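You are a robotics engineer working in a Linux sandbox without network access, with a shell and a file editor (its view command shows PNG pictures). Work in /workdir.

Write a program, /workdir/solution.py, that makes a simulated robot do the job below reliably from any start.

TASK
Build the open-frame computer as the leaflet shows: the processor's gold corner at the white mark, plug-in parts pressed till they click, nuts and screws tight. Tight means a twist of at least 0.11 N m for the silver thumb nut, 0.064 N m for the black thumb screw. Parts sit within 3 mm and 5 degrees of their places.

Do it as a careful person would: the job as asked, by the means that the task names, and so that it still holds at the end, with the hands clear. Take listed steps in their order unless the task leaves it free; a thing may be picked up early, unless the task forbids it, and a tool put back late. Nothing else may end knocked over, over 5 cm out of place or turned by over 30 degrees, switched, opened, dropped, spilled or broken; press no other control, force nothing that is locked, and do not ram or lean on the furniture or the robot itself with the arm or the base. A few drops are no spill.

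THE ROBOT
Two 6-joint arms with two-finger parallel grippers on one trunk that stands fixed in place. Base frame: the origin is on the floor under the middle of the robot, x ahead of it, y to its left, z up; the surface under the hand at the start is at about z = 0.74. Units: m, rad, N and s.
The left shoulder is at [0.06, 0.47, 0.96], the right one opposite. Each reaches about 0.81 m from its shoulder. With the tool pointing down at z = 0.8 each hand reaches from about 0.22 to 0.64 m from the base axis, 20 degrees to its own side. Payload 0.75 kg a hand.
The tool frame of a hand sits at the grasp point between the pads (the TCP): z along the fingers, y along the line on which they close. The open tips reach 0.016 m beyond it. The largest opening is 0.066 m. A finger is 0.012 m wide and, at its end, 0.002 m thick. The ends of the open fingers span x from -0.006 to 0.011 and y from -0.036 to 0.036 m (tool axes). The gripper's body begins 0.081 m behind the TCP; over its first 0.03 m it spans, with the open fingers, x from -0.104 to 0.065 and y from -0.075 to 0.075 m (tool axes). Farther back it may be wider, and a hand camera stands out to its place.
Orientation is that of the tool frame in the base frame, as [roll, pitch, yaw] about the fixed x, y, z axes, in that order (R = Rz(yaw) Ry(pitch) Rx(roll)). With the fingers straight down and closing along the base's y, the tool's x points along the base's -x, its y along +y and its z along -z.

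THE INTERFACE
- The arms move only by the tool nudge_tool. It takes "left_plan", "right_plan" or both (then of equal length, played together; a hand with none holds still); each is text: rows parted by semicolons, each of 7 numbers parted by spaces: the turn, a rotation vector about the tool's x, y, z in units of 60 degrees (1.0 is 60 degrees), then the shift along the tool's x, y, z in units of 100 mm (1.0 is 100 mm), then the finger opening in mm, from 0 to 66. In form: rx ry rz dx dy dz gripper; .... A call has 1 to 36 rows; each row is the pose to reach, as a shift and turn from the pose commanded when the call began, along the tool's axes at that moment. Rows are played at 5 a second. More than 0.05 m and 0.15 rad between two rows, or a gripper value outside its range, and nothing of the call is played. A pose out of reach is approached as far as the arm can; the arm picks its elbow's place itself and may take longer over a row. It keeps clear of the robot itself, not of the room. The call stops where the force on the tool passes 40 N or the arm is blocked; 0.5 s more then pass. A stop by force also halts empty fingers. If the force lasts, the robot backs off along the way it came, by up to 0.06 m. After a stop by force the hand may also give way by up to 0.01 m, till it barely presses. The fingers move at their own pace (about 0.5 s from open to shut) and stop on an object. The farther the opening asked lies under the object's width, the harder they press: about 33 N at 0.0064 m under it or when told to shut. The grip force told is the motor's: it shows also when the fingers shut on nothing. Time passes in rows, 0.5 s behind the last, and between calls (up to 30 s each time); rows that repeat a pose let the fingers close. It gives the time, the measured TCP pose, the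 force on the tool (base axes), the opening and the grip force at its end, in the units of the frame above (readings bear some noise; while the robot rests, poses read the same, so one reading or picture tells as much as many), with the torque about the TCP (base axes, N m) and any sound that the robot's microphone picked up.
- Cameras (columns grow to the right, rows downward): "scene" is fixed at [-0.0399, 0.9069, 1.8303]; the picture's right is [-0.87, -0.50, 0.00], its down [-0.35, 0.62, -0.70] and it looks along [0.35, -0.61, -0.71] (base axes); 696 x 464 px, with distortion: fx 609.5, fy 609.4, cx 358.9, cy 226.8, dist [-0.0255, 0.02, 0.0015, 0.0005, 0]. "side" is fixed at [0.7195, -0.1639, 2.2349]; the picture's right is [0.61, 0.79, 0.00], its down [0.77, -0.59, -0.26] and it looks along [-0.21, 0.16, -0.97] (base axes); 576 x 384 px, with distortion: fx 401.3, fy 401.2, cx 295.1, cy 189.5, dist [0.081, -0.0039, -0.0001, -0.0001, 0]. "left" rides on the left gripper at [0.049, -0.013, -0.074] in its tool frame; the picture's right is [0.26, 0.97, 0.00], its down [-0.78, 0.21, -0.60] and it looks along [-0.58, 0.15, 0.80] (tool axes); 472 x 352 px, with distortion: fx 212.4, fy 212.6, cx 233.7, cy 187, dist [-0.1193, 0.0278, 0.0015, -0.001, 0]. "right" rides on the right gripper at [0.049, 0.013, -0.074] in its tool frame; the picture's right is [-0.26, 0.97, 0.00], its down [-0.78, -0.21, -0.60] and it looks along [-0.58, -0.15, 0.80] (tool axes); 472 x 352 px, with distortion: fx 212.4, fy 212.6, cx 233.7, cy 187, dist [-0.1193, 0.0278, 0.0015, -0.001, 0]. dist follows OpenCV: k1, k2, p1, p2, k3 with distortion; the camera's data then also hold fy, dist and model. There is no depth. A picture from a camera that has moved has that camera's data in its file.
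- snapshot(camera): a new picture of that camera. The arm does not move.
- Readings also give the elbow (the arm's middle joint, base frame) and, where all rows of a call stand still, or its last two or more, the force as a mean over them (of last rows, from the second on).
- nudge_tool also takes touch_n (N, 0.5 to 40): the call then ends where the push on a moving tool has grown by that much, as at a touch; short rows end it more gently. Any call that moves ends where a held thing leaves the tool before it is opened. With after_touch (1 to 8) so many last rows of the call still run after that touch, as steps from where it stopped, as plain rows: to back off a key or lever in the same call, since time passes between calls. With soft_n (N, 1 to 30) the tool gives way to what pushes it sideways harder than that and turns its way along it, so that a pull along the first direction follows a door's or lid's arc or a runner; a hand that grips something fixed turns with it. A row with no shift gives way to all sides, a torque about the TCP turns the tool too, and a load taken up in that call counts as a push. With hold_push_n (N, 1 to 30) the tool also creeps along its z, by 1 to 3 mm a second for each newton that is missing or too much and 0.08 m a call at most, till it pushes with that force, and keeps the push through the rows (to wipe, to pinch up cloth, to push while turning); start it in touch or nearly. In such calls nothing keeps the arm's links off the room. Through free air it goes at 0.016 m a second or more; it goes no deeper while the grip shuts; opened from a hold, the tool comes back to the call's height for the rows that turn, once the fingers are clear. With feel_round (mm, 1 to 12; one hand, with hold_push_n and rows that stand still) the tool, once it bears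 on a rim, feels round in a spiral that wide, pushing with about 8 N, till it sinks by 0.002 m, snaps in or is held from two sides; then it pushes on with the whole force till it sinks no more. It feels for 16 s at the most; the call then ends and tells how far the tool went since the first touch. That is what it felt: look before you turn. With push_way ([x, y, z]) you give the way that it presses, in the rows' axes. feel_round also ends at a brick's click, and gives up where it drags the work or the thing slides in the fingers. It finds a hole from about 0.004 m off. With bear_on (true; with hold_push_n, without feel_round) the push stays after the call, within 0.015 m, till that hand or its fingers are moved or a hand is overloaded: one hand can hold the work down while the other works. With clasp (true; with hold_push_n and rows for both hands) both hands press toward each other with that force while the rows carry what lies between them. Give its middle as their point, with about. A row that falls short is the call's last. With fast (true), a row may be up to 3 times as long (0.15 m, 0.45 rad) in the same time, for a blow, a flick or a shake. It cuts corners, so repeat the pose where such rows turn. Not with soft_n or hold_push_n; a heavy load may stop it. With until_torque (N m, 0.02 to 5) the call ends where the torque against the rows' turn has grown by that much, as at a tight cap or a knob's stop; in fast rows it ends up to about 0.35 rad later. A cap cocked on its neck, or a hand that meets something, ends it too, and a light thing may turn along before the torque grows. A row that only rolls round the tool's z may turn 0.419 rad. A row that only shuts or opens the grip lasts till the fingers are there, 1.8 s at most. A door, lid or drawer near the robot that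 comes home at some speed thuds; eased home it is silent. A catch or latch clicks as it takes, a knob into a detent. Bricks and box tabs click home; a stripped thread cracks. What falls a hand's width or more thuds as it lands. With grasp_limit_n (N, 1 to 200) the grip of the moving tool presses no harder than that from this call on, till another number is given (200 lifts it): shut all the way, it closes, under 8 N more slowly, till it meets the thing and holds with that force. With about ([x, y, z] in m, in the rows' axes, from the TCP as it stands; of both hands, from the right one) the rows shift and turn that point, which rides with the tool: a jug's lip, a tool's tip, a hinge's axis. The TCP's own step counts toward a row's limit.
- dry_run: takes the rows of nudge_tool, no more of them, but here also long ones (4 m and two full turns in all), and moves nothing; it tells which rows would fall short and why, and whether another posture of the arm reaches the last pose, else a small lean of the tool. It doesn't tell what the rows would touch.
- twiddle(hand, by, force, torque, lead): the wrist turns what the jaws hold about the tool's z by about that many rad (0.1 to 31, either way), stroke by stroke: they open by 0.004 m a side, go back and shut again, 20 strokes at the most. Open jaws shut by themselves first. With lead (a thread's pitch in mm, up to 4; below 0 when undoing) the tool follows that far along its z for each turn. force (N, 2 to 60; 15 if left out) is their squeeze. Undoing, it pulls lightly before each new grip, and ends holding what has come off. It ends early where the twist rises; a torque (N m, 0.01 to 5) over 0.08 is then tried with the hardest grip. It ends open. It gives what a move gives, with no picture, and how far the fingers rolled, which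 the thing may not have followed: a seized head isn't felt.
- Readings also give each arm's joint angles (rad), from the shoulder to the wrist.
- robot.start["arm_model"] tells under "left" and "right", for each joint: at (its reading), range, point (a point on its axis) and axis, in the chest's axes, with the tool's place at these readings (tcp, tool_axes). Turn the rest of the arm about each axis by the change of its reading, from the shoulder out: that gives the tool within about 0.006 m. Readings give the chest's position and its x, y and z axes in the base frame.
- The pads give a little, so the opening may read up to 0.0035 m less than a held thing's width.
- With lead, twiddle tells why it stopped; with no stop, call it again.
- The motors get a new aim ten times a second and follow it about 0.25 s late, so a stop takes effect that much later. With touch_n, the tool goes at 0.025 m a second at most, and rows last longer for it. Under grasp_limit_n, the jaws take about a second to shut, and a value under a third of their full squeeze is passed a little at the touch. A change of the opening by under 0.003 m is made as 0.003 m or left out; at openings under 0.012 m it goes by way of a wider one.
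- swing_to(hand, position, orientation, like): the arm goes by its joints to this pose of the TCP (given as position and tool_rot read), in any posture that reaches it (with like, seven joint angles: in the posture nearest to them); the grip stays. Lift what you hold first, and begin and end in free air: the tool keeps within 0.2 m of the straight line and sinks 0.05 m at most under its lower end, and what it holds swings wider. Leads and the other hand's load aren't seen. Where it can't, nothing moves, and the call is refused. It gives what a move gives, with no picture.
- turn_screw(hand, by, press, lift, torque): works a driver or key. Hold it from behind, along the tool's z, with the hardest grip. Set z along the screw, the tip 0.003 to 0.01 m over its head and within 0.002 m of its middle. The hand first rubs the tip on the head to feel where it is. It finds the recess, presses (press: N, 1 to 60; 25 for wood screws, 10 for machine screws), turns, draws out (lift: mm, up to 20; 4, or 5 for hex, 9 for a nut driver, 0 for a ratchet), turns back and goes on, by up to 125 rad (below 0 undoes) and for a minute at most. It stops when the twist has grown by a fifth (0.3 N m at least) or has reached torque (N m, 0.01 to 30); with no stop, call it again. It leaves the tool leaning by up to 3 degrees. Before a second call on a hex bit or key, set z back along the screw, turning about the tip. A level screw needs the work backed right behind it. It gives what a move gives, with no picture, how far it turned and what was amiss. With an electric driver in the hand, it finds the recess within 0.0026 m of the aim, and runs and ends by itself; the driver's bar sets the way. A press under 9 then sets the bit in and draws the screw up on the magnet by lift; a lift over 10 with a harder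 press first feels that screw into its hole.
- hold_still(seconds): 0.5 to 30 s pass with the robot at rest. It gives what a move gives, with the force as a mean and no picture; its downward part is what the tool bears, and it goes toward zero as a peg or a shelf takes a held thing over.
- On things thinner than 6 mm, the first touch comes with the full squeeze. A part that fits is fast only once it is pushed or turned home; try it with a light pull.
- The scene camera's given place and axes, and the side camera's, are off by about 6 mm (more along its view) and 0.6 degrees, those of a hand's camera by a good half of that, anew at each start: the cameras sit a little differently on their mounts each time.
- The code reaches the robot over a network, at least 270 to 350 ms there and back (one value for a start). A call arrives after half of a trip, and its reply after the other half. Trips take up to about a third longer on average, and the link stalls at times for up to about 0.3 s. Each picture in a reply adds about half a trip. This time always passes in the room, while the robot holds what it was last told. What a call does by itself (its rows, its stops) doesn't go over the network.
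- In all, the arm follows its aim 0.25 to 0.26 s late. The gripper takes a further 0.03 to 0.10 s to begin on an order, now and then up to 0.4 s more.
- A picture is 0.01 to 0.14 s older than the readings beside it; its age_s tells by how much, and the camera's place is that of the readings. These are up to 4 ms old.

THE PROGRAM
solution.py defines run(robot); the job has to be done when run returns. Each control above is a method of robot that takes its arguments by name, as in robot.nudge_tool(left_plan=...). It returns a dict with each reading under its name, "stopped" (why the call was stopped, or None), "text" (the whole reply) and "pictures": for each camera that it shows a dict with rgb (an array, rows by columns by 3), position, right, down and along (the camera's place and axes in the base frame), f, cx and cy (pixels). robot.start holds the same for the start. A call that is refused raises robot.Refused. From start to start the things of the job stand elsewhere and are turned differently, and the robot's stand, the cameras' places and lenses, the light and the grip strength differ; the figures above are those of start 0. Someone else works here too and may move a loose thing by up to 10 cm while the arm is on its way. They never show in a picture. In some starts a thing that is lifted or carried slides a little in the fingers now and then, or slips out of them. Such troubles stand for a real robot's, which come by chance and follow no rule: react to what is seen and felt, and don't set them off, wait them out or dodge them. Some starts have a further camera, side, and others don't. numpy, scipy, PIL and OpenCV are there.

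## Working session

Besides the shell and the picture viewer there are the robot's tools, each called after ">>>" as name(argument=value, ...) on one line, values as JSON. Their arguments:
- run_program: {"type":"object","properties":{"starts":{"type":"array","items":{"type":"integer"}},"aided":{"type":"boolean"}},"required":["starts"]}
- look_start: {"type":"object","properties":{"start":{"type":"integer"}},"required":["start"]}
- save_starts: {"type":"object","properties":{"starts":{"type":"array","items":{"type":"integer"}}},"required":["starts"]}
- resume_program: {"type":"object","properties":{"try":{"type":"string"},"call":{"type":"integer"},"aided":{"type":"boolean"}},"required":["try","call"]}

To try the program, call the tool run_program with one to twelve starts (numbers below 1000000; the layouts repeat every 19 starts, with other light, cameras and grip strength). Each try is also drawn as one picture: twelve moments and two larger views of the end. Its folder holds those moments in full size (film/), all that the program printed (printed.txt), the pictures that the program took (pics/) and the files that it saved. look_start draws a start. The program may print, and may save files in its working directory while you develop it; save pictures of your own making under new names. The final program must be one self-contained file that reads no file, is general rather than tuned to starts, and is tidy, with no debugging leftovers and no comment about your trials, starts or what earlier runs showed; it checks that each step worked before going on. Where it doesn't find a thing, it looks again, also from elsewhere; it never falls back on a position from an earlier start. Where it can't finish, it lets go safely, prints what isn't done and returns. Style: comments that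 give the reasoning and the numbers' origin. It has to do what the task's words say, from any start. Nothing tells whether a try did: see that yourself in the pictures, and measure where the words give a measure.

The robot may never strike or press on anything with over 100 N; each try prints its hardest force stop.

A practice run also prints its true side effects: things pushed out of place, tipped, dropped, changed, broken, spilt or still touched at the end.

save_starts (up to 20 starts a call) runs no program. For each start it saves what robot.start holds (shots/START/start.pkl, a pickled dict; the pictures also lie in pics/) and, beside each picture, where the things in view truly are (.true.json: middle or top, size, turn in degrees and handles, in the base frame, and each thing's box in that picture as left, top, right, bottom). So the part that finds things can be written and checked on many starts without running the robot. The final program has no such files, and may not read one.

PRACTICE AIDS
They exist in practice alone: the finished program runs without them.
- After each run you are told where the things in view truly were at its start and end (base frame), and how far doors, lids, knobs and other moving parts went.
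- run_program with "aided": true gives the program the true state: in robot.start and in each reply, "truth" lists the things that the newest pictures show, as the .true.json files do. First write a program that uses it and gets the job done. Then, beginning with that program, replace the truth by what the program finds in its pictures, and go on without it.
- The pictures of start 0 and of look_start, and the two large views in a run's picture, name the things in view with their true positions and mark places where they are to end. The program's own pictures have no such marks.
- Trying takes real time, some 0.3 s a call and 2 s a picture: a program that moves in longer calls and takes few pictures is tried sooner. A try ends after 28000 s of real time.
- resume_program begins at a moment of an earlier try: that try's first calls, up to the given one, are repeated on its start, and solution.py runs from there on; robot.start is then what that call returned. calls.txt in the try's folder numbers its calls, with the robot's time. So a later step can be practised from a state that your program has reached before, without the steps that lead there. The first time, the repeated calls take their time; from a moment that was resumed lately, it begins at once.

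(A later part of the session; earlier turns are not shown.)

```bash
cd /workdir; cat src/k_build.py; cat dev/wrap.py dev/x5.py
```

```text
# ----------------------------------------------------------------------------------------------
# Building the computer.
# ----------------------------------------------------------------------------------------------

# A part's seat on its base, and two heights above the seat (mm): where the part meets the rim of
# its place, and where it has surely got in. twist is what a thread is tightened to (N m).
Step = collections.namedtuple('Step', 'name seat entry inside clicks twist base', defaults=(False, 0, 'frame'))
STEPS = [
    Step('processor', at(0, 0, 21.4), 2.6, 1.2),
    Step('socket frame', at(0, 0, 24.1), 13, 11),
    Step('nut 1', at(0, -44, 30.1), 6.6, 5.5, twist=0.15),
    Step('nut 2', at(0, 44, 30.1), 6.6, 5.5, twist=0.15),
    Step('heat shield', at(53, 0, 21.5), 3.2, 2.4, True),
    Step('memory 1', at(5, 92.2, 19.2), 5.6, 4.2, True),
    Step('memory 2', at(5, 118.2, 19.2), 5.6, 4.2, True),
    Step('cooler', at(0, 0, 26.4), 3.7, 2.8, True),
    Step('fan', at(-35, 0, 31), 32, 29, True, base='cooler'),
    Step('sound card', at(153, -39.8, 18.6), 7.2, 5.6, True),
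    Step('graphics card', at(90, -8, 18.6), 7.2, 5.6, True),
    Step('screw 1', at(98, -116.6, 114.6), 10, 8.8, twist=0.088),
    Step('screw 2', at(160.5, -116.6, 114.6), 10, 8.8, twist=0.088),
    Step('disk', at(115, 166.1, 9), 20.4, 18.6, True)]


def leaning_hands(point, leans):
    """Poses of the hand with its tips on a point, at every yaw and leaning every way by these angles; and the angles."""
    options = [(lean, way, yaw) for lean in leans for way in (range(0, 360, 30) if lean else [0]) for yaw in range(0, 360, 15)]
    lean, way, yaw = np.array(options, float).T
    return pose(rz(way) @ ry(180 + lean) @ rz(way - yaw), point) @ pose(p=-TIP), lean


class Builder(Handler):
    def seats(self, step):
        """The poses that count as seated, in the base's frame."""
        part = self.things[step.name].part
        return step.seat @ (pose(rz(np.arange(0, 360, 30))) if part.round else part.likes)

    def offset(self, step):
        """How far a part is from its seat: the shift (mm, along the base's axes) and the angle (degrees)."""
        thing = self.things[step.name]
        local = inv(self.things[step.base].T) @ thing.T
        d = min((change(seat, local) for seat in self.seats(step)), key=lambda d: norm(d[3:]))
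        return d[:3] / MM, (angle_between(local[:3, 2], Z) if thing.part.round else norm(d[3:])) / DEG

    def report(self, word, step):
        arm = self.things[step.name].arm
        self.note(word, *self.offset(step), *((arm.reply[arm.side + '_contact_force'], arm.width * 1e3) if arm else ()))

    def watch(self, arm, thing, down):
        """Sends the other hand to look on from the side: a hand's own camera hardly sees a flat part swing between the pads."""
        other, points = self.other(arm), apply(thing.T, thing.part.cloud[::5])
        points = points[points[:, 2] < np.median(points[:, 2])]

        def price(cameras):
            return 2 * (1 - np.abs(cameras[:, :3, 2] @ arm.hand[:3, 1]))

        for distance in np.array([0, 0.05, 0.12]) + 0.15 + thing.part.shape.radius:
            with contextlib.suppress(Trouble):
                self.go(other, self.viewpoint(other, points.mean(0) - Z * down / 2, distance, (40, 30, 50), points, price, thing,
                                              [(BODY, moved(arm.hand, -Z * down))]), other.OPEN)
                return [other, arm]
        return [arm]

    def look_on(self, arms, step):
        things = [self.things[name] for name in (step.base, step.name) if name != 'frame']
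        if things[-1].arm:
            self.loosen_grip(things[-1], 1.5)
        fits = [self.glance(arm, *things).fits[-1] for arm in arms]
        self.note('looked', [(fit.quality, fit.weight) for fit in fits])
        return max(fit.quality for fit in fits)

    def feel_in(self, step, wanted):
        """Sets a part lightly on the rim of its place, and moves it round in growing rings until it sinks in."""
        thing = self.things[step.name]
        self.push(thing.arm, wanted(step.entry), [0, 0, 0, 1, 2, 3], thing.T[:3, 3], 1.5)
        self.report('down', step)
        drift, n = np.zeros(3), np.arange(16)
        for k in range(4):
            shift, _ = self.offset(step)
            if shift[2] < step.inside:
                break
            drift -= 0.5 * self.things[step.base].T[:3, :2] @ shift[:2] * MM
            ring = (spin(2, n * 0.55 + k) @ X) * (1.2 + 0.6 * k) * MM * np.minimum(1, np.minimum(n + 1, 15 - n) / 2)[:, None]
            self.push(thing.arm, moved(wanted(max(step.entry, shift[2] - 1)), drift + ring), [3] * len(n), thing.T[:3, 3], 1.5)
            self.report('ring', step)

    def press(self, arm, hand, point, most, clicks):
        """Presses harder step by step until a catch is heard to take, then eases off. The robot stops by itself at 40 N."""
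        force = 2
        with contextlib.suppress(Stopped):
            while self.link.clicks == clicks and force < most and (arm.hand - hand)[2, 3] > -6 * MM:
                self.push(arm, hand, force + np.array([1.5, 3, 4.5]), point)
                force += 4.5
                self.note('press', force, (arm.hand - hand)[:3, 3] / MM, arm.reply[arm.side + '_contact_force'])
                if norm(arm.reply[arm.side + '_contact_force']) > 32:
                    break
            self.push(arm, arm.hand, np.linspace(force, 1, 4)[1:], point)

    def insert(self, step, seat):
        """Puts the held part into its place, presses it home if it has a catch, and lets go."""
        thing, base = self.things[step.name], self.things[step.base]
        arm, things, clicks = thing.arm, [base, thing][step.base == 'frame':], self.link.clicks
        # The fan's top ends level with the cooler's, so the fingers must leave it 10 mm short.
        last = 10 if step.name == 'fan' else step.inside - 1 if step.twist else 0

        def wanted(height):
            # The fan slides down along the cooler's fins, so it comes toward them from the side.
            aside = -base.T[:3, 0] * max(height - step.entry - 4, 0) * 0.7 * (step.name == 'fan')
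            return self.hand_for(arm, moved(base.T @ seat, (Z * height + aside) * MM))

        self.clear_for(arm, base.T[:3, 3], (base.T @ seat)[:3, 3])
        self.go(arm, arm.joints_for(wanted(step.entry + 27)))
        arms = self.watch(arm, thing, (step.entry + 27) * MM)
        self.look_on(arms, step)
        self.report('over', step)
        for attempt in range(3):
            # The memory's slots have posts at their ends that stand 10 mm above the rim.
            hover = step.entry + (13 if thing.kind == 'memory' else 7)
            self.settle(arm, lambda: wanted(hover), things, 1.0 * MM, 3.5 * MM, 4)
            self.look_on(arms[:1], step)
            self.report('hover', step)
            if norm(self.offset(step)[0][:2]) > 1.8 or self.offset(step)[1] > 2:
                self.settle(arm, lambda: wanted(hover), things, 1.0 * MM, 3.5 * MM, 3)
            self.feel_in(step, wanted)
            self.look_on(arms, step)
            self.report('seen', step)
            shift, angle = self.offset(step)
            if shift[2] > step.entry + 1 or norm(shift[:2]) > 3 or angle > 7:
                continue
            heights = np.r_[np.arange(shift[2], last, -2), last]
            self.push(arm, np.array([wanted(height) for height in heights]), [3] * len(heights), thing.T[:3, 3], 1.5)
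            self.report('slid', step)
            if step.clicks and not last:
                self.press(arm, wanted(0), thing.T[:3, 3], 22, clicks)
            if self.link.clicks > clicks:
                break
            self.look_on(arms, step)
            self.report('home?', step)
            if self.offset(step)[0][2] < max(last + 2, min(step.inside, 3)):
                if not step.clicks:
                    self.push(arm, arm.hand, [2, 1], thing.T[:3, 3])
                break
        else:
            self.slide(arm, wanted(step.entry + 27))
            raise Trouble(f'the {thing.kind} does not go in')
        self.release(arm)
        if self.link.clicks > clicks:
            self.put_on(thing, base, seat, spread(0.7, 1))
        elif step.name == 'fan':
            self.put_on(thing, base, moved(seat, Z * 4 * MM), spread(np.array([1, 1, 5]), 1.5))
        return arms

    def press_top(self, step):
        """Presses a part home with the shut fingertips."""
        thing = self.things[step.name]
        top = np.r_[thing.part.centre[:2], thing.part.shape.high[:, 2].max()]
        hands, lean = leaning_hands(apply(thing.T, top), (0, 10, 20, 30))
        # The tips are longest along the tool's x, so that goes across a narrow top.
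        long_side = thing.T[:3, np.argmax(np.ptp(thing.part.shape.outline, axis=0)[:2])]
        arm, k = self.best_hand(hands, (lean / 20) ** 2 + 2 * np.abs(hands[:, :3, 0] @ long_side), 4 * MM, [thing])
        local = inv(thing.T) @ hands[k]
        self.clear_for(arm, thing.T[:3, 3])
        self.go(arm, arm.joints_for(moved(thing.T @ local, Z * 35 * MM)), 35 * MM)
        self.look_on([arm], step)
        arm.opening = 3 * MM
        self.settle(arm, lambda: moved(thing.T @ local, Z * 9 * MM), [], 1.2 * MM, 4 * MM)
        clicks = self.link.clicks
        self.push(arm, thing.T @ local, [0, 0, 1, 2, 3], arm.tip)
        self.press(arm, moved(thing.T @ local, -Z * max(self.offset(step)[0][2] - 1, 0) * MM), arm.tip, 30, clicks)
        self.slide(arm, moved(arm.hand, Z * 35 * MM))

    def tighten(self, step):
        """Turns a nut or screw down by strokes of nearly a full turn of the wrist."""
        thing = self.things[step.name]
        width, tips = thing.part.grips[0].width, Z * (thing.part.shape.high[:, 2].max() - 8 * MM)
        hands, lean = leaning_hands(apply(thing.T, tips), (0, 3, 6, 9, 12, 15, 18))
        arm, k = self.best_hand(hands, lean / 2, width + 10 * MM, [thing])
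        self.park(self.other(arm))
        self.approach(arm, thing, inv(thing.T) @ hands[k], width + 12 * MM)
        self.note('twist', arm.side, arm.hand[:3, 2], (arm.tip - apply(thing.T, tips)) * 1e3, arm.q)
        stops = 0
        for stroke in range(16):
            arm.roll(arm.LOW[5] + 0.05 - arm.q[5], width + 12 * MM)
            self.belief.loosen(thing.estimate, spread(np.array([0.2, 0.2, 1]), 0.5))
            self.glance(arm, thing)
            self.report('stroke', step)
            off = apply(thing.T, tips) - arm.tip
            self.note('off', off * 1e3, arm.reply[arm.side + '_wrist_torque'], arm.reply[arm.side + '_contact_force'])
            if stops >= 3:
                break
            if norm(off) > 2.5 * MM:
                self.settle(arm, lambda: moved(arm.hand, apply(thing.T, tips) - arm.tip), [thing], 1.2 * MM, 1.5 * MM)
            self.fingers_to(arm, width - 8 * MM, 1)
            if stroke < 2:
                self.push(arm, arm.hand, [2, 4], arm.tip)
            q = arm.q[5]
            try:
                arm.roll(arm.HIGH[5] - 0.05 - arm.q[5], width - 8 * MM, until_torque=step.twist)
            except Stopped:
                stops += 1
            self.note('rolled', arm.q[5] - q, arm.ik(arm.command)[5] - arm.q[5], arm.width * 1e3, arm.reply[arm.side + '_wrist_torque'], arm.reply[arm.side + '_contact_force'])
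            arm.hover()
        self.after(arm, step, width)
        self.slide(arm, backed(arm.hand, BACK))

    def after(self, arm, step, width):
        pass

    def install(self, step):
        thing, base, clicks = self.things[step.name], self.things[step.base], self.link.clicks
        for _ in range(5):
            if not thing.found:
                self.find(thing)
            lift = Z * step.inside * MM * bool(step.twist or step.name == 'fan')
            leg = self.plan(thing, moved(base.T @ self.seats(step), lift))
            self.note('LEG', step.name, leg.arm.side, leg.cost, leg.last, (thing.T @ leg.grip.hand)[:3, 2], (leg.goal @ leg.grip.carried)[:3, 2],
                      leg.goal[:3, 3], leg.goal[2, :3], leg.grip.hand is leg.grip.carried)
            if not thing.arm:
                self.pick(thing, leg)
                if norm(change(inv(leg.grip.carried), thing.estimate.value)[3:]) > 10 * DEG:
                    continue
            if leg.last:
                break
            self.set_down(thing, leg)
        else:
            raise Trouble(f'the {thing.kind} could not be turned the right way up')
        arms = self.insert(step, inv(base.T) @ moved(leg.goal, -lift))
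        if step.twist:
            self.look_on(arms, step)
            self.tighten(step)
        if step.clicks and self.link.clicks == clicks:
            self.look_on(arms, step)
            self.report('unlatched', step)
            self.press_top(step)
        self.look_on(arms, step)
        self.report('DONE', step)


# ---- development wrapper ----
import pickle, os, time, traceback, glob, json
START = int(os.getcwd().split('start')[-1].split('_')[0]) if 'start' in os.getcwd() else -1
def fmt(w):
    if isinstance(w, (float, np.floating)): return '%.3g' % w
    if isinstance(w, (list, tuple, np.ndarray)): return '[' + ' '.join(fmt(x) if not isinstance(x, (float, np.floating)) else '%g' % round(float(x), 3 if np.abs(np.array(w, float)).max() < 1 else 1) for x in w) + ']'
    return str(w)
class Tap:
    def __init__(s, robot):
        s.robot, s.start, s.n, s.t = robot, robot.start, 0, robot.start['t']
        s.log = open('log.txt', 'w'); s.calls = open('calls.pkl', 'wb'); s.Refused = getattr(robot, 'Refused', Exception); s.truth = {}
    def __getattr__(s, name):
        def call(**kw):
            r = getattr(s.robot, name)(**kw); s.n += 1; s.t = r.get('t') or s.t; s.last = r
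            for t in r.get('truth') or []:
                if isinstance(t, dict): s.truth.setdefault(t['name'], []).append((s.t, t))
            extra = [l for l in r.get('text', '').split('\n') if l and not l.startswith(('t:', 'left', 'right', 'chest', 'stops so far'))]
            if name != 'snapshot' and (extra or r.get('stopped')): s.say('  *', name, r.get('stopped'), ' / '.join(extra)[:400])
            pickle.dump((s.n, name, kw, {k: v for k, v in r.items() if k != 'pictures'}), s.calls); s.calls.flush()
            return r
        return call
    def say(s, *w): s.log.write('%d %.0f ' % (s.n, s.t) + ' '.join(fmt(x) for x in w) + '\n'); s.log.flush()
def snapshot_state(B):
    return dict(belief=B.belief.saved(), floor=B.floor, clutter=np.packbits(B.clutter > 0) if hasattr(B, 'clutter') else None, things={k: (t.found, t.arm and t.arm.side, {a: b for a, b in vars(t).items() if a not in ('estimate', 'arm', 'found')}) for k, t in B.things.items()},
                arms=[{a: b for a, b in vars(arm).items() if isinstance(b, (np.ndarray, float, int))} for arm in B.arms])
def restore_state(B, st):
    B.belief.restore(st['belief']); B.floor = st['floor']
    if st.get('clutter') is not None: B.clutter = np.unpackbits(st['clutter'])[:np.prod(MAP.SHAPE)].reshape(MAP.SHAPE).astype(np.float32)
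    for arm, d in zip(B.arms, st['arms']): vars(arm).update(d); arm.held = None
    for k, (f, side, d) in st['things'].items():
        t = B.things[k]; vars(t).update(d); t.found = f; t.arm = side and B.arms[side == 'right']
        if t.arm: t.arm.held = t
def make(cls, robot):
    tap = Tap(robot); resumed = robot.start['t'] > 0; os.makedirs('/workdir/states', exist_ok=True)
    if resumed: tap.start = pickle.load(open(f'/workdir/shots/{START % 19}/start.pkl', 'rb'))
    class Dev(cls):
        def note(s, *w): tap.say(*w)
        def view(s, arm, picture=None):
            picture = picture or s.link.call('snapshot', camera=arm.side)['pictures'][arm.side]
            pickle.dump(dict(n=tap.n, side=arm.side, pic=picture, state=snapshot_state(s)), views); views.flush()
            return super().view(arm, picture)
        def mark(s, label):
            s.fingers_to(s.arms[0], s.arms[0].opening, 1)
            pickle.dump((label, snapshot_state(s)), open(f'/workdir/states/{START}_{tap.t:.1f}.pkl', 'wb')); tap.say('MARK', label)
    views = open('views.pkl', 'wb'); B = Dev(tap); B.label = None; B.tap = tap
    if resumed:
        f = min(glob.glob(f'/workdir/states/{START}_*.pkl'), key=lambda f: abs(float(f.split('_')[-1][:-4]) - robot.start['t']))
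        B.label, st = pickle.load(open(f, 'rb')); restore_state(B, st); tap.say('resumed', f, B.label)
        for arm in B.arms: arm.reply = robot.start
    return B
def small_truth(B, kind):
    ts = [t for f in glob.glob(f'/workdir/shots/{START % 19}/pics/*.true.json') for t in json.load(open(f))['things'] if 'thumb ' + kind in t['name']]
    ts = list({tuple(t['centre']): t for t in ts}.values())
    new = [(tt, t) for k, v in B.tap.truth.items() if 'thumb ' + kind in k for tt, t in v]
    if new:
        last = max(tt for tt, t in new); now = [t for tt, t in new if tt == last]
        if len(now) == 2: ts = now
        else:
            B.known = getattr(B, 'known', {}); old = B.known.get(kind, ts)
            k = int(np.argmin([norm(np.array(o['centre']) - now[0]['centre']) for o in old])); ts = [now[0], old[1 - k]]
        B.known = {**getattr(B, 'known', {}), kind: ts}
    return sorted((t for t in ts if abs(t['centre'][1] - B.things['frame'].T[1, 3]) > .13 and t['centre'][2] < .78), key=lambda t: (t['tilt'], t['centre'][1]))
def tell(B, word):
    for k, v in B.tap.truth.items():
        if word in k:
            for tt, t in v[-2:]:
                if tt == v[-1][0]: B.note('   truth', k, tt, t['centre'], t['yaw'], t['tilt'], t['foot_top_z'])
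def self_shift(B):
    t = [v for k, v in B.tap.truth.items() if k == 'card holder'][0][-1][1]
    return np.r_[B.things['right tray'].T[:2, 3] - t['centre'][:2], 0]
class X5(Builder):
    def after(B, arm, step, width):
        if step.name[-1] == '1': return
        for k, (a, st) in enumerate([(.1, .05), (.1, .05), (.2, .05), (.5, .1), (1, .4), (2, .4)]):
            arm.roll(a, width - 8 * MM, st); B.note('hard', a, arm.ik(arm.command)[5] - arm.q[5], arm.reply[arm.side + '_wrist_torque'], arm.reply[arm.side + '_grasp_force']); B.glance(arm); tell(B, step.name[:-2])
        arm.hover(); arm.roll(-.5, width + 12 * MM); arm.roll(.5, width + 12 * MM, .1); B.note('free', arm.ik(arm.command)[5] - arm.q[5], arm.reply[arm.side + '_wrist_torque'])
    def find(B, th):
        if not th.part.round: return super().find(th)
        vs = []
        for k in range(3):
            c = np.array(small_truth(B, th.kind)[0]['centre']); vs.append(B.look(c, 0.125, earlier=vs, elevations=(75, 60, 45) if k else (80, 70)))
        t = small_truth(B, th.kind)[0]; c = np.array(t['centre'])
        ev = B.evidence(vs); c = c + self_shift(B)
        if t['tilt'] > 60: Rs = [rz(t['yaw'] + a) @ ry(t['tilt']) for a in (90, -90)]
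        elif t['tilt'] > 5: Rs = [rz(a) @ ry(t['tilt']) for a in range(0, 360, 45)]
        else: Rs = [np.eye(3)]
        g = sorted((B.weigh(th, ev, pose(R, c - R @ th.part.shape.centre), spread(np.array([3, 3, 1.5]), 4)) for R in Rs), key=lambda g: -g.merit)
        B.note('small', [x.merit for x in g], g[0].T[:3, 3], g[0].T[2, :3], g[0].T[:3, 2], c, t['yaw'], t['tilt']); B.adopt(th, g[0], -1)
    def confirm(B, th, view):
        try: super().confirm(th, view)
        except Trouble:
            if not th.part.round: raise
    def pick(B, th, leg):
        try: super().pick(th, leg)
        finally: tell(B, th.kind.split()[-1] if 'card' not in th.kind else th.kind)
    def set_down(B, th, leg):
        try: super().set_down(th, leg)
        finally: tell(B, th.kind.split()[-1] if 'card' not in th.kind else th.kind); B.mark('down ' + th.name)
    def report(B, word, step):
        super().report(word, step)
        if word in ('seen', 'stroke', 'DONE'): tell(B, step.name.rstrip(' 12'))
JOBS = {5: 'socket nut', 8: 'socket nut', 9: 'socket nut', 0: 'socket nut', 6: 'graphics screw', 2: 'graphics screw', 4: 'graphics screw', 15: 'graphics screw', 17: 'graphics screw', 11: 'graphics screw', 16: 'processor cooler fan', 18: 'processor cooler fan'}
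def run(robot):
    B = make(X5, robot); t0 = time.time()
    if not B.label: B.survey(); B.mark('surveyed')
    for step in STEPS:
        if not any(w in step.name for w in JOBS[START % 19].split()): continue
        for attempt in range(2):
            try: B.install(step); break
            except Exception as e:
                B.note('FAILED', repr(e)[:150] if isinstance(e, Trouble) else traceback.format_exc()[-700:])
                for a in B.arms:
                    if a.held:
                        B.glance(a)
                        if 'left the tool' not in str(e) and a.held.part.mass > .05: return
                        B.release(a)
                    elif a.hand[2, 3] < .83:
                        a.hover(); B.release(a)
                B.things[step.name].found = False
        B.mark(step.name); B.note('real', time.time() - t0)
```

```bash
cd /workdir; cut -c1-230 runs/018_start5/log.txt | grep -v "settle\|fits\|looked" | sed -n 1,140p
```

```text
13 37 seek graphics card 0 0.577 0.367 0 [0.66 -0.462 0.757] [-1 -0.004 -0.002]
15 57 seek graphics card 1 0.62 0.297 1 [0.659 -0.462 0.757] [-1 0.005 0.002]
15 57 seek cooler 0 0.573 0.164 0 [0.542 0.322 0.779] [0.821 0.015 -0.571]
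17 73 seek cooler 1 0.602 0.195 1 [0.542 0.323 0.779] [0.819 0.005 -0.574]
18 83 MARK surveyed
18 83 LEG socket frame right 0.992 True [-0.01 0.003 -1] [0.001 0 -1] [0.356 -0.113 0.764] [0.001 0 1] True
20 91 confirm socket frame 0.427 290
25 101 shut 53 54
27 103 lifted 53 [-0.529 -0.142 0.392 -0.489 0.338 0.158]
27 103    truth red socket frame 103 [0.378 -0.358 0.778] -87 0 [0.775 0.781]
27 103    truth red socket frame 103 [0.377 -0.358 0.777] -87 0 [0.774 0.78]
27 103    truth open computer frame 34.3 [0.407 -0.09 0.801] -90 0 [0.74 0.863]
27 103    truth open computer frame 34.3 [0.407 -0.09 0.801] -90 0 [0.74 0.863]
31 114 over [-0.7 1.2 40.4] 0.869 [0.1 -0.8 -1.6] 53
37 125 hover [1.4 1.1 18.2] 0.441 [1.9 2.8 -3.6] 53
38 129 down [0.7 0.1 10.4] 0.082 [0.2 -0.9 0.5] 53
40 129 seen [-0.1 -0.3 10.2] 0.816 [0.2 -0.9 0.5] 53
40 129    truth red socket frame 129 [0.355 -0.112 0.777] -90 1 [0.773 0.781]
40 129    truth red socket frame 129 [0.355 -0.112 0.777] -90 1 [0.773 0.781]
41 134 slid [-0.224 -0.653 0.046] 0.263 [0.6 0.1 3.3] 53
43 134 home? [0.166 -0.095 -0.04] 0.241 [0.6 0.1 3.3] 53
48 142 DONE [1.2 -0.7 -0.9] 0.909
48 142    truth red socket frame 142 [0.355 -0.113 0.767] -90 0 [0.764 0.77]
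48 142    truth red socket frame 142 [0.355 -0.113 0.767] -90 0 [0.764 0.77]
49 145 MARK socket frame
49 145 real 402
56 165 small [0.666] [0.308 -0.373 0.746] [0.03 -0.022 0.999] [-0.03 0.022 0.999] [0.309 -0.373 0.753] -87 0
56 165 LEG nut 1 right 0.794 True [-0.096 -0.056 -0.994] [-0.124 -0.033 -0.992] [0.356 -0.156 0.776] [0.002 0.001 1] True
58 171 confirm nut 1 0.523 37
64 183 shut 16.4 17.4
66 184 lifted 16.4 [0.4 -0.1 0.2 -0 1 -0]
66 184    truth silver thumb nut 184 [0.281 -0.28 0.749] 4 90 [0.737 0.76]
66 184    truth silver thumb nut 184 [0.309 -0.372 0.775] -91 3 [0.767 0.783]
70 194 over [-3.2 1.1 36.1] 3.21 [-2.2 -1.3 -1.2] 16.4
73 198 hover [-0.2 0.3 16.9] 1.6 [-1.8 -1.7 0] 16.4
74 203 down [1.5 1.6 8.3] 0.476 [-0.8 -0.4 9.2] 16.4
75 208 ring [-0.4 -0.1 5] 0.212 [0.8 0.7 2.1] 16.1
77 208 seen [-1 -0 5.3] 2.34 [0.8 0.7 2.1] 16.1
77 208    truth silver thumb nut 208 [0.281 -0.28 0.749] 4 90 [0.737 0.76]
77 208    truth silver thumb nut 208 [0.355 -0.156 0.781] -93 0 [0.774 0.788]
78 212 slid [-0.7 -0 5] 0.136 [-1.3 -0.8 7.5] 16.1
80 212 home? [-0.8 -0 5.1] 1.66 [-1.3 -0.8 7.5] 16.1
88 228 confirm nut 1 0.598 55.9
96 245 twist right [-0.003 -0.016 -1] [-0.4 -0.4 -1.5] [0.8 0.5 1.7 0 0.9 0.6]
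98 248 stroke [-0.7 -0.1 4.1] 3.43
98 248    truth silver thumb nut 248 [0.281 -0.28 0.749] 4 90 [0.737 0.76]
98 248    truth silver thumb nut 248 [0.355 -0.156 0.781] -93 0 [0.774 0.788]
98 248 off [0.524 -0.278 -0.107] [-0.02 0.08 -0.1] [4 4.5 -2.4]
101 257 rolled 5.78 0.0188 16.9 [0.12 -0.09 0.14] [-1.1 -0.7 1.9]
104 262 stroke [-0.5 -0 3.6] 3.1
104 262    truth silver thumb nut 262 [0.281 -0.28 0.749] 4 90 [0.737 0.76]
104 262    truth silver thumb nut 262 [0.355 -0.156 0.78] -65 0 [0.773 0.787]
104 262 off [-0.629 0.397 -0.397] [0.08 -0.02 -0.1] [-1 0.3 -1.5]
107 273 rolled 5.8 0.0123 16.4 [0.06 -0.04 0.13] [2.3 0.7 0]
110 278 stroke [-0.3 0 3.2] 2.67
110 278    truth silver thumb nut 278 [0.281 -0.28 0.749] 4 90 [0.737 0.76]
110 278    truth silver thumb nut 278 [0.355 -0.156 0.78] -41 0 [0.773 0.787]
110 278 off [-0.87 0.026 -0.392] [-0.03 0.06 -0.14] [1.1 1.9 -1.6]
112 286 rolled 5.79 0.00996 16.4 [-0.01 0.17 0.05] [1.1 1.8 -0.5]
115 291 stroke [-0.1 0.1 2.8] 2.44
115 291    truth silver thumb nut 291 [0.281 -0.28 0.749] 4 90 [0.737 0.76]
115 291    truth silver thumb nut 291 [0.355 -0.156 0.779] -11 0 [0.772 0.786]
115 291 off [-0.263 -0.296 -0.443] [-0.09 0.01 0.03] [0.2 0.5 -0.4]
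117 300 rolled 5.79 0.00565 16.6 [0.04 0.18 0.03] [1.8 2.4 -0.7]
120 305 stroke [0.1 0.2 2.3] 2.21
120 305    truth silver thumb nut 305 [0.281 -0.28 0.749] 4 90 [0.737 0.76]
120 305    truth silver thumb nut 305 [0.355 -0.156 0.779] 18 0 [0.772 0.786]
120 305 off [-0.93 -0.927 -0.468] [-0.1 0 -0.08] [3.7 4.7 -1.7]
122 313 rolled 5.79 0.0161 16.9 [-0.07 -0.03 0.16] [-0.3 -0.2 -1.7]
125 318 stroke [0.2 0.2 2] 2.15
125 318    truth silver thumb nut 318 [0.281 -0.28 0.749] 4 90 [0.737 0.76]
125 318    truth silver thumb nut 318 [0.355 -0.156 0.778] 47 0 [0.771 0.785]
125 318 off [-0.7 -1.2 -0.5] [0.01 -0.07 -0.04] [-0.7 -0.2 -0.9]
127 326 rolled 5.78 0.00983 16.6 [0.01 0 0.11] [-0.9 -1 -2.8]
130 331 stroke [0.4 0.3 1.5] 2.04
130 331    truth silver thumb nut 331 [0.281 -0.28 0.749] 4 90 [0.737 0.76]
130 331    truth silver thumb nut 331 [0.355 -0.156 0.777] 75 0 [0.77 0.784]
130 331 off [-0.391 -0.909 -0.713] [0 -0.11 0.01] [0.2 0.4 -1.7]
132 338   * nudge_tool stopped in row 14 (right hand): the held thing left the tool; the commanded pose is now the measured one stopped in row 14 (right hand): the held thing left the tool; the commanded pose is now the measured o
132 338 rolled 4.83 0 10.1 [0.1 -0.01 -0.11] [-1.5 -1.7 -0.4]
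135 343 stroke [0.4 0.3 1.5] 2.04
135 343    truth silver thumb nut 343 [0.281 -0.28 0.749] 4 90 [0.737 0.76]
135 343    truth silver thumb nut 343 [0.365 -0.145 0.777] -126 0 [0.77 0.784]
135 343 off [3.6 -10.2 -7.5] [-0.05 0.05 -0.1] [-2.5 -2 -1.8]
140 352   * nudge_tool stopped in row 1 (right hand): the held thing left the tool; the commanded pose is now the measured one stopped in row 1 (right hand): the held thing left the tool; the commanded pose is now the measured one
140 352 FAILED Stopped('stopped in row 1 (right hand): the held thing left the tool; the commanded pose is now the measured one')
149 369 small [0.369 0.265] [0.283 -0.288 0.749] [-1 0 -0.008] [-0.063 0.998 -0.008] [0.283 -0.281 0.749] 4 90
149 369 LEG nut 1 right 4.12 True [0.032 -0.506 -0.862] [0.434 -0.749 -0.501] [0.356 -0.156 0.776] [-0.001 0.002 1] True
151 374 confirm nut 1 0.506 37.4
160 391 shut 16.9 17.4
162 393 lifted 16.9 [-0.406 0.082 -0.143 -0.018 0.139 -0.053]
162 393    truth silver thumb nut 393 [0.279 -0.281 0.769] 3 90 [0.758 0.78]
162 393    truth silver thumb nut 393 [0.365 -0.145 0.777] -126 0 [0.77 0.784]
166 408 over [1.8 1.8 36.7] 5.38 [1.8 2.2 -0.2] 16.9
171 418 hover [1.3 -0.1 16.7] 0.655 [2.4 1.7 1.9] 16.9
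172 421 down [2.4 1 15.9] 0.898 [-3.6 -6.3 15.6] 16.6
173 426 ring [1.1 0.1 16.4] 0.509 [-0.4 -5.4 7.4] 16.9
174 431 ring [0.6 -0.5 16.4] 0.567 [0.2 -3.3 5.4] 16.9
175 436 ring [0.3 -0.7 16.4] 0.346 [-0.1 -4.2 6.3] 16.9
176 441 ring [0.2 -0.9 16.3] 0.26 [1.1 -2.2 6.6] 16.6
178 441 seen [-0.2 -0.9 16.3] 2.96 [1.1 -2.2 6.6] 16.6
178 441    truth silver thumb nut 441 [0.355 -0.157 0.793] -81 5 [0.785 0.801]
178 441    truth silver thumb nut 441 [0.365 -0.145 0.777] -126 0 [0.77 0.784]
184 452 hover [1.1 0.8 17.4] 0.358 [0.7 -2.8 5.6] 16.9
185 456 down [1.6 0.7 16.8] 1.1 [-2.1 -0.7 19.9] 16.6
186 461 ring [1.5 0.7 16.9] 0.42 [0.2 -1.3 10.7] 16.6
187 466 ring [1.3 0.4 17] 0.471 [2.9 1.9 8.7] 16.9
188 471 ring [0.3 -1 17.2] 0.267 [-3.2 -9.4 13] 16.6
189 476 ring [0.1 -1.1 17.1] 0.268 [0.7 -1.3 11.9] 16.9
191 476 seen [-0.7 -0.9 15.1] 2.21 [0.7 -1.3 11.9] 16.9
191 476    truth silver thumb nut 476 [0.355 -0.156 0.793] -81 2 [0.785 0.8]
191 476    truth silver thumb nut 476 [0.365 -0.145 0.777] -126 0 [0.77 0.784]
194 480 hover [-0.1 -0.1 16.4] 0.876 [-0.5 -2.8 6.7] 16.9
195 484 down [1.1 1.1 16] 0.973 [-6.2 -8.3 21.7] 16.9
196 489 ring [1 1.1 16.2] 0.614 [-1.5 -4.2 12.5] 16.9
197 494 ring [0.9 1 16.2] 0.501 [-0.8 -3.4 11.4] 16.9
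198 499 ring [0.7 0.7 16.3] 0.595 [2.5 4.7 11] 16.9
199 504 ring [-0.1 -0.4 16.2] 0.416 [-1.9 -4.2 12.6] 16.9
201 504 seen [-0.4 -0.6 15.4] 0.366 [-1.9 -4.2 12.6] 16.9
201 504    truth silver thumb nut 504 [0.355 -0.156 0.793] -80 1 [0.786 0.8]
201 504    truth silver thumb nut 504 [0.365 -0.145 0.777] -126 0 [0.77 0.784]
202 507 FAILED Trouble('the nut does not go in')
206 513 MARK nut 1
206 513 real 987
206 513 FAILED Traceback (most recent call last):
  File "solution.py", line 2231, in run
    try: B.install(step); break
         ~~~~~~~~~^^^^^^
  File "solution.py", line 2097, in install
    self.find(thing)
    ~~~~~~~~~^^^^^^^
  File "solution.py", line 2203, in find
    c = np.array(small_truth(B, th.kind)[0]['centre']); vs.append(B.look(c, 0.125, earlier=vs, elevations=(75, 60, 45) if k else (80, 70)))
                 ~~~~~~~~~~~~~~~~~~~~~~~^^^
IndexError: list index out of range

209 517 FAILED Traceback (most recent call last):
  File "solution.py", line 2231, in run
    try: B.install(step); break
         ~~~~~~~~~^^^^^^
```

```bash
cd /workdir; for s in 8 9 19; do echo == $s; cut -c1-200 runs/018_start$s/log.txt | grep -v "settle\|fits\|looked\|0.749\]\|open computer" | sed -n '/twist/,$p' | grep -v " off " | sed -n '1p;17,62p' | uniq; done
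```

```text
== 8
119 307 twist right [-0.011 0.005 -1] [0.144 -0.942 0.947] [0.9 0.7 1.3 0.1 1.1 1.7]
152 388 stroke [0.3 0.7 1.7] 1.27
152 388    truth silver thumb nut 388 [0.355 -0.056 0.778] -45 0 [0.771 0.785]
154 396 rolled 5.79 0.0123 16.2 [0.02 0 0.07] [-2.1 -3 -0.1]
157 401 stroke [0.4 0.7 1.3] 1.21
157 401    truth silver thumb nut 401 [0.355 -0.056 0.777] -8 0 [0.77 0.784]
161 412   * nudge_tool stopped in row 16 (right hand): the held thing left the tool; the commanded pose is now the measured one stopped in row 16 (right hand): the held thing left the tool; the comman
161 412 rolled 5.79 0 7.8 [0.01 -0.01 -0.11] [0.5 0.6 -0.3]
164 418 stroke [0.4 0.6 1.1] 1.23
164 418    truth silver thumb nut 418 [0.354 -0.057 0.777] 121 0 [0.77 0.784]
171 432   * nudge_tool stopped in row 6 (right hand): the held thing left the tool; the commanded pose is now the measured one stopped in row 6 (right hand): the held thing left the tool; the commande
171 432 rolled 1.83 0 10.2 [0.06 0.01 -0.08] [0.1 -0.2 1.6]
174 436 stroke [0.627 0.32 0.767] 1.34
174 436    truth silver thumb nut 436 [0.354 -0.057 0.777] 120 0 [0.77 0.784]
183 453   * nudge_tool stopped in row 4 (right hand): the held thing left the tool; the commanded pose is now the measured one stopped in row 4 (right hand): the held thing left the tool; the commande
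183 453 rolled 0.917 0 9.9 [-0.08 0.1 -0.03] [0.4 0.2 1]
186 456 stroke [0.8 0.2 1.4] 1.04
186 456    truth silver thumb nut 456 [0.354 -0.057 0.777] 120 0 [0.77 0.784]
189 459 DONE [0.7 0.2 1.4] 1.03
189 459    truth silver thumb nut 459 [0.354 -0.057 0.777] 120 0 [0.77 0.784]
190 462 MARK nut 1
190 462 real 921
196 477 FAILED Trouble('no way to take the nut to its place')
205 505 FAILED Trouble('no way to take the nut to its place')
209 517 MARK nut 2
209 517 real 986
== 9
96 244 twist right [-0.017 0.001 -1] [-0.4 -0.2 -1.7] [1 0.8 1.3 -0 1.1 1.7]
131 327 stroke [0.5 0.5 1.9] 1.66
131 327    truth silver thumb nut 327 [0.355 -0.056 0.778] 169 0 [0.771 0.785]
135 338 rolled 5.78 0.0148 16.5 [-0.14 0.02 0.11] [-0.8 -1 0.8]
138 344 stroke [0.6 0.5 1.2] 1.33
138 344    truth silver thumb nut 344 [0.355 -0.056 0.777] -157 0 [0.77 0.784]
140 353   * nudge_tool stopped in row 16 (right hand): the held thing left the tool; the commanded pose is now the measured one stopped in row 16 (right hand): the held thing left the tool; the comman
140 353 rolled 5.68 0 9.7 [-0.11 0.01 -0.09] [3.8 5.2 -0.5]
143 358 stroke [0.595 0.532 0.883] 1.16
143 358    truth silver thumb nut 358 [0.355 -0.056 0.777] -26 0 [0.77 0.784]
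151 375   * nudge_tool stopped in row 6 (right hand): the held thing left the tool; the commanded pose is now the measured one stopped in row 6 (right hand): the held thing left the tool; the commande
151 375 rolled 1.67 0 9.7 [-0.09 0.13 0.08] [1.7 2.5 0.1]
154 378 stroke [0.775 0.362 0.87] 1.21
154 378    truth silver thumb nut 378 [0.355 -0.056 0.777] -27 0 [0.77 0.784]
155 382 FAILED Trouble('something is in the way of the hand')
164 406 FAILED Trouble('no way to take the nut to its place')
168 419 MARK nut 1
168 419 real 822
174 436 FAILED Trouble('no way to take the nut to its place')
183 466 FAILED Trouble('no way to take the nut to its place')
187 480 MARK nut 2
187 480 real 894
== 19
102 250 twist right [-0.012 0.001 -1] [-0.4 0.8 -1.6] [0.9 0.8 1.3 0.1 1.1 1.9]
131 321 stroke [0.7 0.6 2.5] 2.43
131 321    truth silver thumb nut 321 [0.355 -0.056 0.778] -156 0 [0.771 0.785]
133 329 rolled 5.77 0.0174 16.2 [-0.04 0.02 0.17] [0.6 -0.2 -0.4]
136 334 stroke [0.8 0.5 2.1] 2.2
136 334    truth silver thumb nut 334 [0.355 -0.056 0.777] -118 0 [0.77 0.784]
138 342   * nudge_tool stopped in row 16 (right hand): the held thing left the tool; the commanded pose is now the measured one stopped in row 16 (right hand): the held thing left the tool; the comman
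138 342 rolled 5.59 0 8.4 [0 0.02 -0.08] [3.2 4.6 -0.3]
141 347 stroke [0.8 0.5 2] 2.18
141 347    truth silver thumb nut 347 [0.355 -0.057 0.777] 6 0 [0.77 0.784]
149 361   * nudge_tool stopped in row 6 (right hand): the held thing left the tool; the commanded pose is now the measured one stopped in row 6 (right hand): the held thing left the tool; the commande
149 361 rolled 1.85 0 9.3 [-0.1 0.2 -0.12] [4 5.4 1.6]
152 365 stroke [1.1 0.2 1.8] 1.79
152 365    truth silver thumb nut 365 [0.355 -0.057 0.777] 1 0 [0.77 0.784]
153 368 FAILED Trouble('something is in the way of the hand')
162 388 LEG nut 1 right 1.08 True [0.053 -0.541 -0.839] [0.262 0.006 -0.965] [0.356 -0.053 0.775] [0.003 0.002 1] True
164 398 confirm nut 1 0.714 44.7
175 418 shut 16.8 17.4
177 420 lifted 16.8 [-0.1 0.1 -1.7 -0.1 0.2 0]
177 420    truth silver thumb nut 420 [0.286 -0.18 0.769] -20 47 [0.756 0.783]
177 420    truth silver thumb nut 420 [0.355 -0.057 0.777] 1 0 [0.77 0.784]
181 430 over [-1.7 -1 34.7] 1.14 [-2.8 -4.9 -2] 16.8
188 442 hover [1.6 1.2 14.6] 0.235 [0.8 0.7 2.2] 16.8
193 454 down [1 1.7 13.9] 0.544 [-2.6 -3.7 13.3] 16.5
194 458 ring [-0.8 0.4 14] 0.119 [2 1.8 7.5] 16.5
195 463 ring [-2.6 -1 13.5] 0.164 [-2.5 -5.5 7.7] 16.2
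196 468 ring [-1.9 -0.1 13.1] 0.263 [0.6 1.2 11.1] 16.2
197 473 ring [-1.4 0.3 13] 0.113 [-2.5 -3.2 9.5] 16.2
199 473 seen [0.4 0.3 12.5] 0.183 [-2.5 -3.2 9.5] 16.2
199 473    truth silver thumb nut 473 [0.353 -0.057 0.791] -110 1 [0.784 0.798]
199 473    truth silver thumb nut 473 [0.355 -0.057 0.777] 2 0 [0.77 0.784]
202 477 hover [0.6 -0.5 11.1] 1.35 [1.4 -0.8 1.4] 16.2
203 481 down [2 1.5 11.5] 0.476 [0.8 -0.1 11] 16.2
204 486 ring [-0.9 -0.4 11.3] 0.202 [-2.5 -4.3 5.7] 16.2
205 491 ring [-2.2 -1.6 11.4] 0.318 [-1.1 -3.4 9.3] 16.2
206 496 ring [-1.1 -0 11.1] 0.285 [1.2 0.5 8.9] 16.2
207 500 ring [-0.9 0.4 11.1] 0.0655 [-2.7 -4.8 6.5] 16.2
209 500 seen [0.2 0.6 10.5] 2 [-2.7 -4.8 6.5] 16.2
209 500    truth silver thumb nut 500 [0.351 -0.057 0.791] -110 1 [0.784 0.798]
209 500    truth silver thumb nut 500 [0.355 -0.057 0.777] 2 0 [0.77 0.784]
214 509 hover [0.2 0.6 11.3] 1.3 [2.4 2.3 -2.6] 16.2
215 513 down [1.3 1.4 9.5] 0.679 [1.4 2.1 2.8] 16.2
216 518 ring [-1.1 -1.7 9.5] 0.0484 [-3.4 -4.4 3.8] 16.2
217 522 ring [-0.6 -1.2 9.3] 0.139 [-2.4 -2.1 2.9] 16.2
218 527 ring [-0 -0.2 9.5] 0.134 [-0.1 1.3 6.7] 16.2
219 532 ring [0.4 0.2 9.6] 0.122 [1.6 0.7 4.6] 16.2
221 532 seen [0.1 0.4 9.8] 0.125 [1.6 0.7 4.6] 16.2
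```

```bash
cd /workdir; for s in 15; do echo == $s; cut -c1-190 runs/018_start$s/log.txt | grep -v "settle\|fits\|looked\|open computer" | awk '!(/truth black thumb/ && /0.74[0-9]\]/)' | uniq | sed -n '4,150p' ; done
```

```text
== 15
17 70 seek cooler 1 0.467 0.127 1 [0.644 0.462 0.779] [0.87 -0.073 -0.487]
18 80 MARK surveyed
18 80 LEG graphics card right 7.81 False [-0.047 -0.003 -0.999] [0.056 0.033 -0.998] [0.445 -0.503 0.816] [0 -1 0] False
20 87 confirm graphics card 0.331 400
25 97 shut 1.8 1.5
28 103 swing [[0.3 -42.1] [0.3 -35.3] [0.3 -19.5] [0.1 -76.3] [0.1 -66.5] [0.2 -91.4]]
28 103 lifted 1.9 [-76.7 0 -16.7 -0 -42.1 -0]
28 103    truth graphics card 103 [0.522 -0.248 0.894] 173 88 [0.795 0.993]
28 103 LEG graphics card right 5.66 False [0.01 -0.004 -1] [0.461 -0.416 -0.784] [0.683 -0.357 0.816] [0 -1 0] True
37 124 confirm graphics card 0.09 208
37 124    truth graphics card 124 [0.604 -0.37 0.786] 133 119 [0.74 0.832]
38 126 MARK down graphics card
38 126 FAILED Trouble('the graphics card is not where it was')
40 129 seek graphics card 1 0.482 0.352 0 [0.605 -0.387 0.847] [0.644 -0.752 0.139]
42 134 seek graphics card 2 0.235 0.233 1 [0.608 -0.4 0.78] [-0.847 0.085 0.525]
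44 145 seek graphics card 3 0.237 0.205 1 [0.592 -0.38 0.766] [-0.991 -0.118 0.062]
46 156 seek graphics card 4 0.475 0.21 3 [0.601 -0.374 0.784] [-0.876 -0.051 -0.479]
46 156 LEG graphics card right 7.98 False [0.035 0.612 -0.79] [0.058 0.03 -0.998] [0.516 -0.573 0.816] [0 -1 0] False
49 178 confirm graphics card 0.501 294
58 195 shut 1.9 1.5
61 201 swing [[0.7 -21.1] [0.7 -20.7] [0.7 -20.3] [0.7 -21.6] [0.6 -23.1] [0 -78.8]]
61 201 lifted 1.9 [-38.9 0 -9.3 0 -20.7 -0]
61 201    truth graphics card 201 [0.576 -0.326 0.902] 136 89 [0.808 0.996]
61 201 LEG graphics card right 5.78 False [0.019 -0.002 -1] [0.349 0.222 -0.91] [0.501 -0.563 0.816] [0 -1 0] True
70 221 confirm graphics card 0.479 286
70 221    truth graphics card 221 [0.489 -0.508 0.836] 33 90 [0.74 0.933]
71 223 MARK down graphics card
71 223 LEG graphics card right 2.25 True [0.404 -0.674 -0.618] [0.005 0.609 -0.793] [0.495 0.027 0.759] [0.002 0 1] True
73 230 confirm graphics card 0.482 578
80 244 shut 36.6 36.6
82 246 lifted 36.6 [-0.4 1.3 -0.2 -0.9 0.1 -0.2]
82 246    truth graphics card 246 [0.488 -0.51 0.86] 161 90 [0.763 0.957]
86 260 over [5 0.5 42.3] 1.29 [-12.8 -10.6 -5.8] 36.6
91 268 hover [-0.5 0.6 13] 0.322 [-12.4 -11 -3.7] 36.6
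92 274 down [-2.1 1.1 3.9] 0.53 [-15.5 -12.5 0.8] 36.6
94 274 seen [-3.4 1.2 5.1] 0.804 [-15.5 -12.5 0.8] 36.6
94 274    truth graphics card 274 [0.508 0.011 0.818] -90 1 [0.764 0.872]
101 285 hover [-0.6 -0.8 9.6] 0.705 [-4.8 -2.2 -5.5] 36.6
102 290 down [0.7 -2.9 2.8] 0.813 [2.7 0.6 -2.1] 36.6
104 290 seen [0 -2.7 4] 0.678 [2.7 0.6 -2.1] 36.6
104 290    truth graphics card 290 [0.511 0.008 0.818] -90 1 [0.763 0.872]
104 290    truth graphics card 290 [0.511 0.008 0.817] -90 1 [0.763 0.872]
105 295 slid [-0.4 -1.8 0.2] 0.431 [-11.8 -10.5 -0.2] 36.6
106 297 press 6.5 [-0.2 -1.6 -0.3] [-8.3 -7.1 7]
107 299   * nudge_tool None heard: snap
107 299 press 11 [-0.5 -1.7 -1.5] [5.4 4.2 13.6]
112 305 DONE [-0.8 -0.8 -1.6] 0.408
112 305    truth graphics card 305 [0.511 0.009 0.812] -90 0 [0.759 0.865]
113 308 MARK graphics card
113 308 real 715
119 325 small [0.317 0.138] [0.353 -0.36 0.753] [-1 -0 -0.013] [1 0.024 -0.013] [0.366 -0.359 0.753] 92 90
119 325 LEG screw 1 right 3.36 True [-0.627 0.381 -0.679] [0.006 0.794 -0.608] [0.502 -0.081 0.863] [0.001 -0.001 1] True
121 335 confirm screw 1 0.369 36
129 351 shut 12.6 14
131 353 lifted 12.6 [0.6 -0.1 0.7 0.1 1.5 -0]
131 353    truth black thumb screw 353 [0.366 -0.358 0.774] -89 90 [0.765 0.783]
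136 371 over [-0.6 1.4 39.9] 2.02 [-4 -1.5 -1.2] 12.6
142 382 hover [-0.3 -0.4 14.5] 0.291 [0.6 0.6 -2.8] 12.6
143 386 down [-0.3 -0.1 9] 0.263 [2.5 0.9 3.5] 12.6
144 391 ring [-0.9 -2.6 4.8] 0.687 [-2.4 -2.3 1.5] 12.6
146 391 seen [-0.3 -2.9 4.9] 2.06 [-2.4 -2.3 1.5] 12.6
146 391    truth black thumb screw 391 [0.503 -0.079 0.872] -103 0 [0.86 0.883]
147 394 slid [-0.2 -2.4 4.7] 0.304 [2.6 1.5 1.6] 12.6
149 394 home? [-0.3 -2.5 5.1] 0.418 [2.6 1.5 1.6] 12.6
157 412 confirm screw 1 0.254 29
166 431 twist right [0.092 0.064 -0.994] [0.9 1.1 -2.1] [0.7 0.8 0.8 -0 1.4 -0.9]
168 433 stroke [-1.8 -2.9 5.2] 0.51
168 433    truth black thumb screw 433 [0.503 -0.079 0.872] -102 0 [0.86 0.883]
168 433 off [0.1 0.5 1.8] [0.09 -0.03 -0.07] [3.4 3.6 -1.6]
171 444 rolled 5.78 0.0167 12.7 [-0.04 0.01 0.09] [5.6 6 5.1]
174 450 stroke [-1.6 -3.5 5.1] 0.203
174 450    truth black thumb screw 450 [0.502 -0.08 0.871] -71 0 [0.86 0.883]
174 450 off [-0.2 -1.1 2.5] [0.12 -0.04 -0.09] [-8 -7.5 -2.3]
179 463 rolled 5.78 0.00756 12.7 [-0.08 0.09 0.14] [5.8 4.5 6.6]
182 468 stroke [-1.6 -3.6 5.1] 0.225
182 468    truth black thumb screw 468 [0.502 -0.08 0.871] -50 0 [0.859 0.882]
182 468 off [-1 -1.9 1.4] [-0.04 0.06 -0.1] [9.4 9.2 0.8]
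187 482 rolled 5.78 0.00842 12.7 [0 -0.05 0.13] [1 0.8 0.8]
190 487 stroke [-1.5 -3.7 4.8] 0.53
190 487    truth black thumb screw 487 [0.5 -0.082 0.87] -28 0 [0.858 0.881]
190 487 off [-0.5 -2.2 -2.4] [-0.01 0 -0.12] [8.8 8.4 1]
195 500 rolled 5.77 0.0139 12.7 [-0.11 -0.17 0.11] [7.3 5.7 0.4]
198 505 stroke [-1.4 -3.8 4.7] 0.706
198 505    truth black thumb screw 505 [0.5 -0.082 0.869] -3 0 [0.858 0.881]
198 505 off [0.8 -1.4 0] [0.01 0.1 -0.08] [1.9 1.7 -2.4]
200 514 rolled 5.8 0.00884 12.7 [0.12 -0.14 0.09] [-5.3 -5.1 0.2]
203 519 stroke [-1.4 -3.8 4.7] 0.712
203 519    truth black thumb screw 519 [0.499 -0.082 0.869] 19 0 [0.857 0.88]
203 519 off [0.7 -2 -2.6] [0.02 -0.09 -0.1] [-3.5 -2.1 -1.9]
208 534 rolled 5.79 0.00947 12.7 [0 -0.16 0.09] [0.6 1.5 -0.2]
211 539 stroke [-1.2 -4.1 4.6] 0.501
211 539    truth black thumb screw 539 [0.499 -0.082 0.868] 41 0 [0.856 0.879]
211 539 off [0 -2.6 -3.3] [-0.08 0.03 -0.07] [2.7 3 -0.7]
216 552   * nudge_tool stopped in row 12 (right hand): the held thing left the tool; the commanded pose is now the measured one stopped in row 12 (right hand): the held thing left the tool; 
216 552 rolled 3.86 0 5.6 [-0.08 0 -0.03] [7.6 6.5 2]
219 557 stroke [-1.2 -4.1 4.5] 0.526
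219 557    truth black thumb screw 557 [0.499 -0.082 0.868] -112 0 [0.856 0.879]
219 557 off [6.7 -9.5 -8.7] [0.06 -0.07 -0.09] [3.7 4.6 -2.6]
220 560 FAILED Trouble('something is in the way of the hand')
226 574 small [0.045 0.041] [0.292 -0.255 0.747] [-1 -0.002 -0.007] [1 0.011 -0.007] [0.302 -0.256 0.747] -90 90
226 574 FAILED Trouble('no way to take the screw to its place')
230 584 MARK screw 1
230 584 real 1.06e+03
236 595 small [0.234 0.086] [0.318 -0.251 0.747] [-1 0.003 -0.015] [-1 0.02 -0.015] [0.302 -0.255 0.747] -90 90
236 595 FAILED Trouble('no way to take the screw to its place')
245 619 small [0.14 -0.006] [0.285 -0.253 0.746] [-1 0.002 -0.025] [1 0.016 -0.025] [0.301 -0.255 0.747] -90 90
245 619 FAILED Trouble('no way to take the screw to its place')
249 630 MARK screw 2
249 630 real 1.1e+03
```

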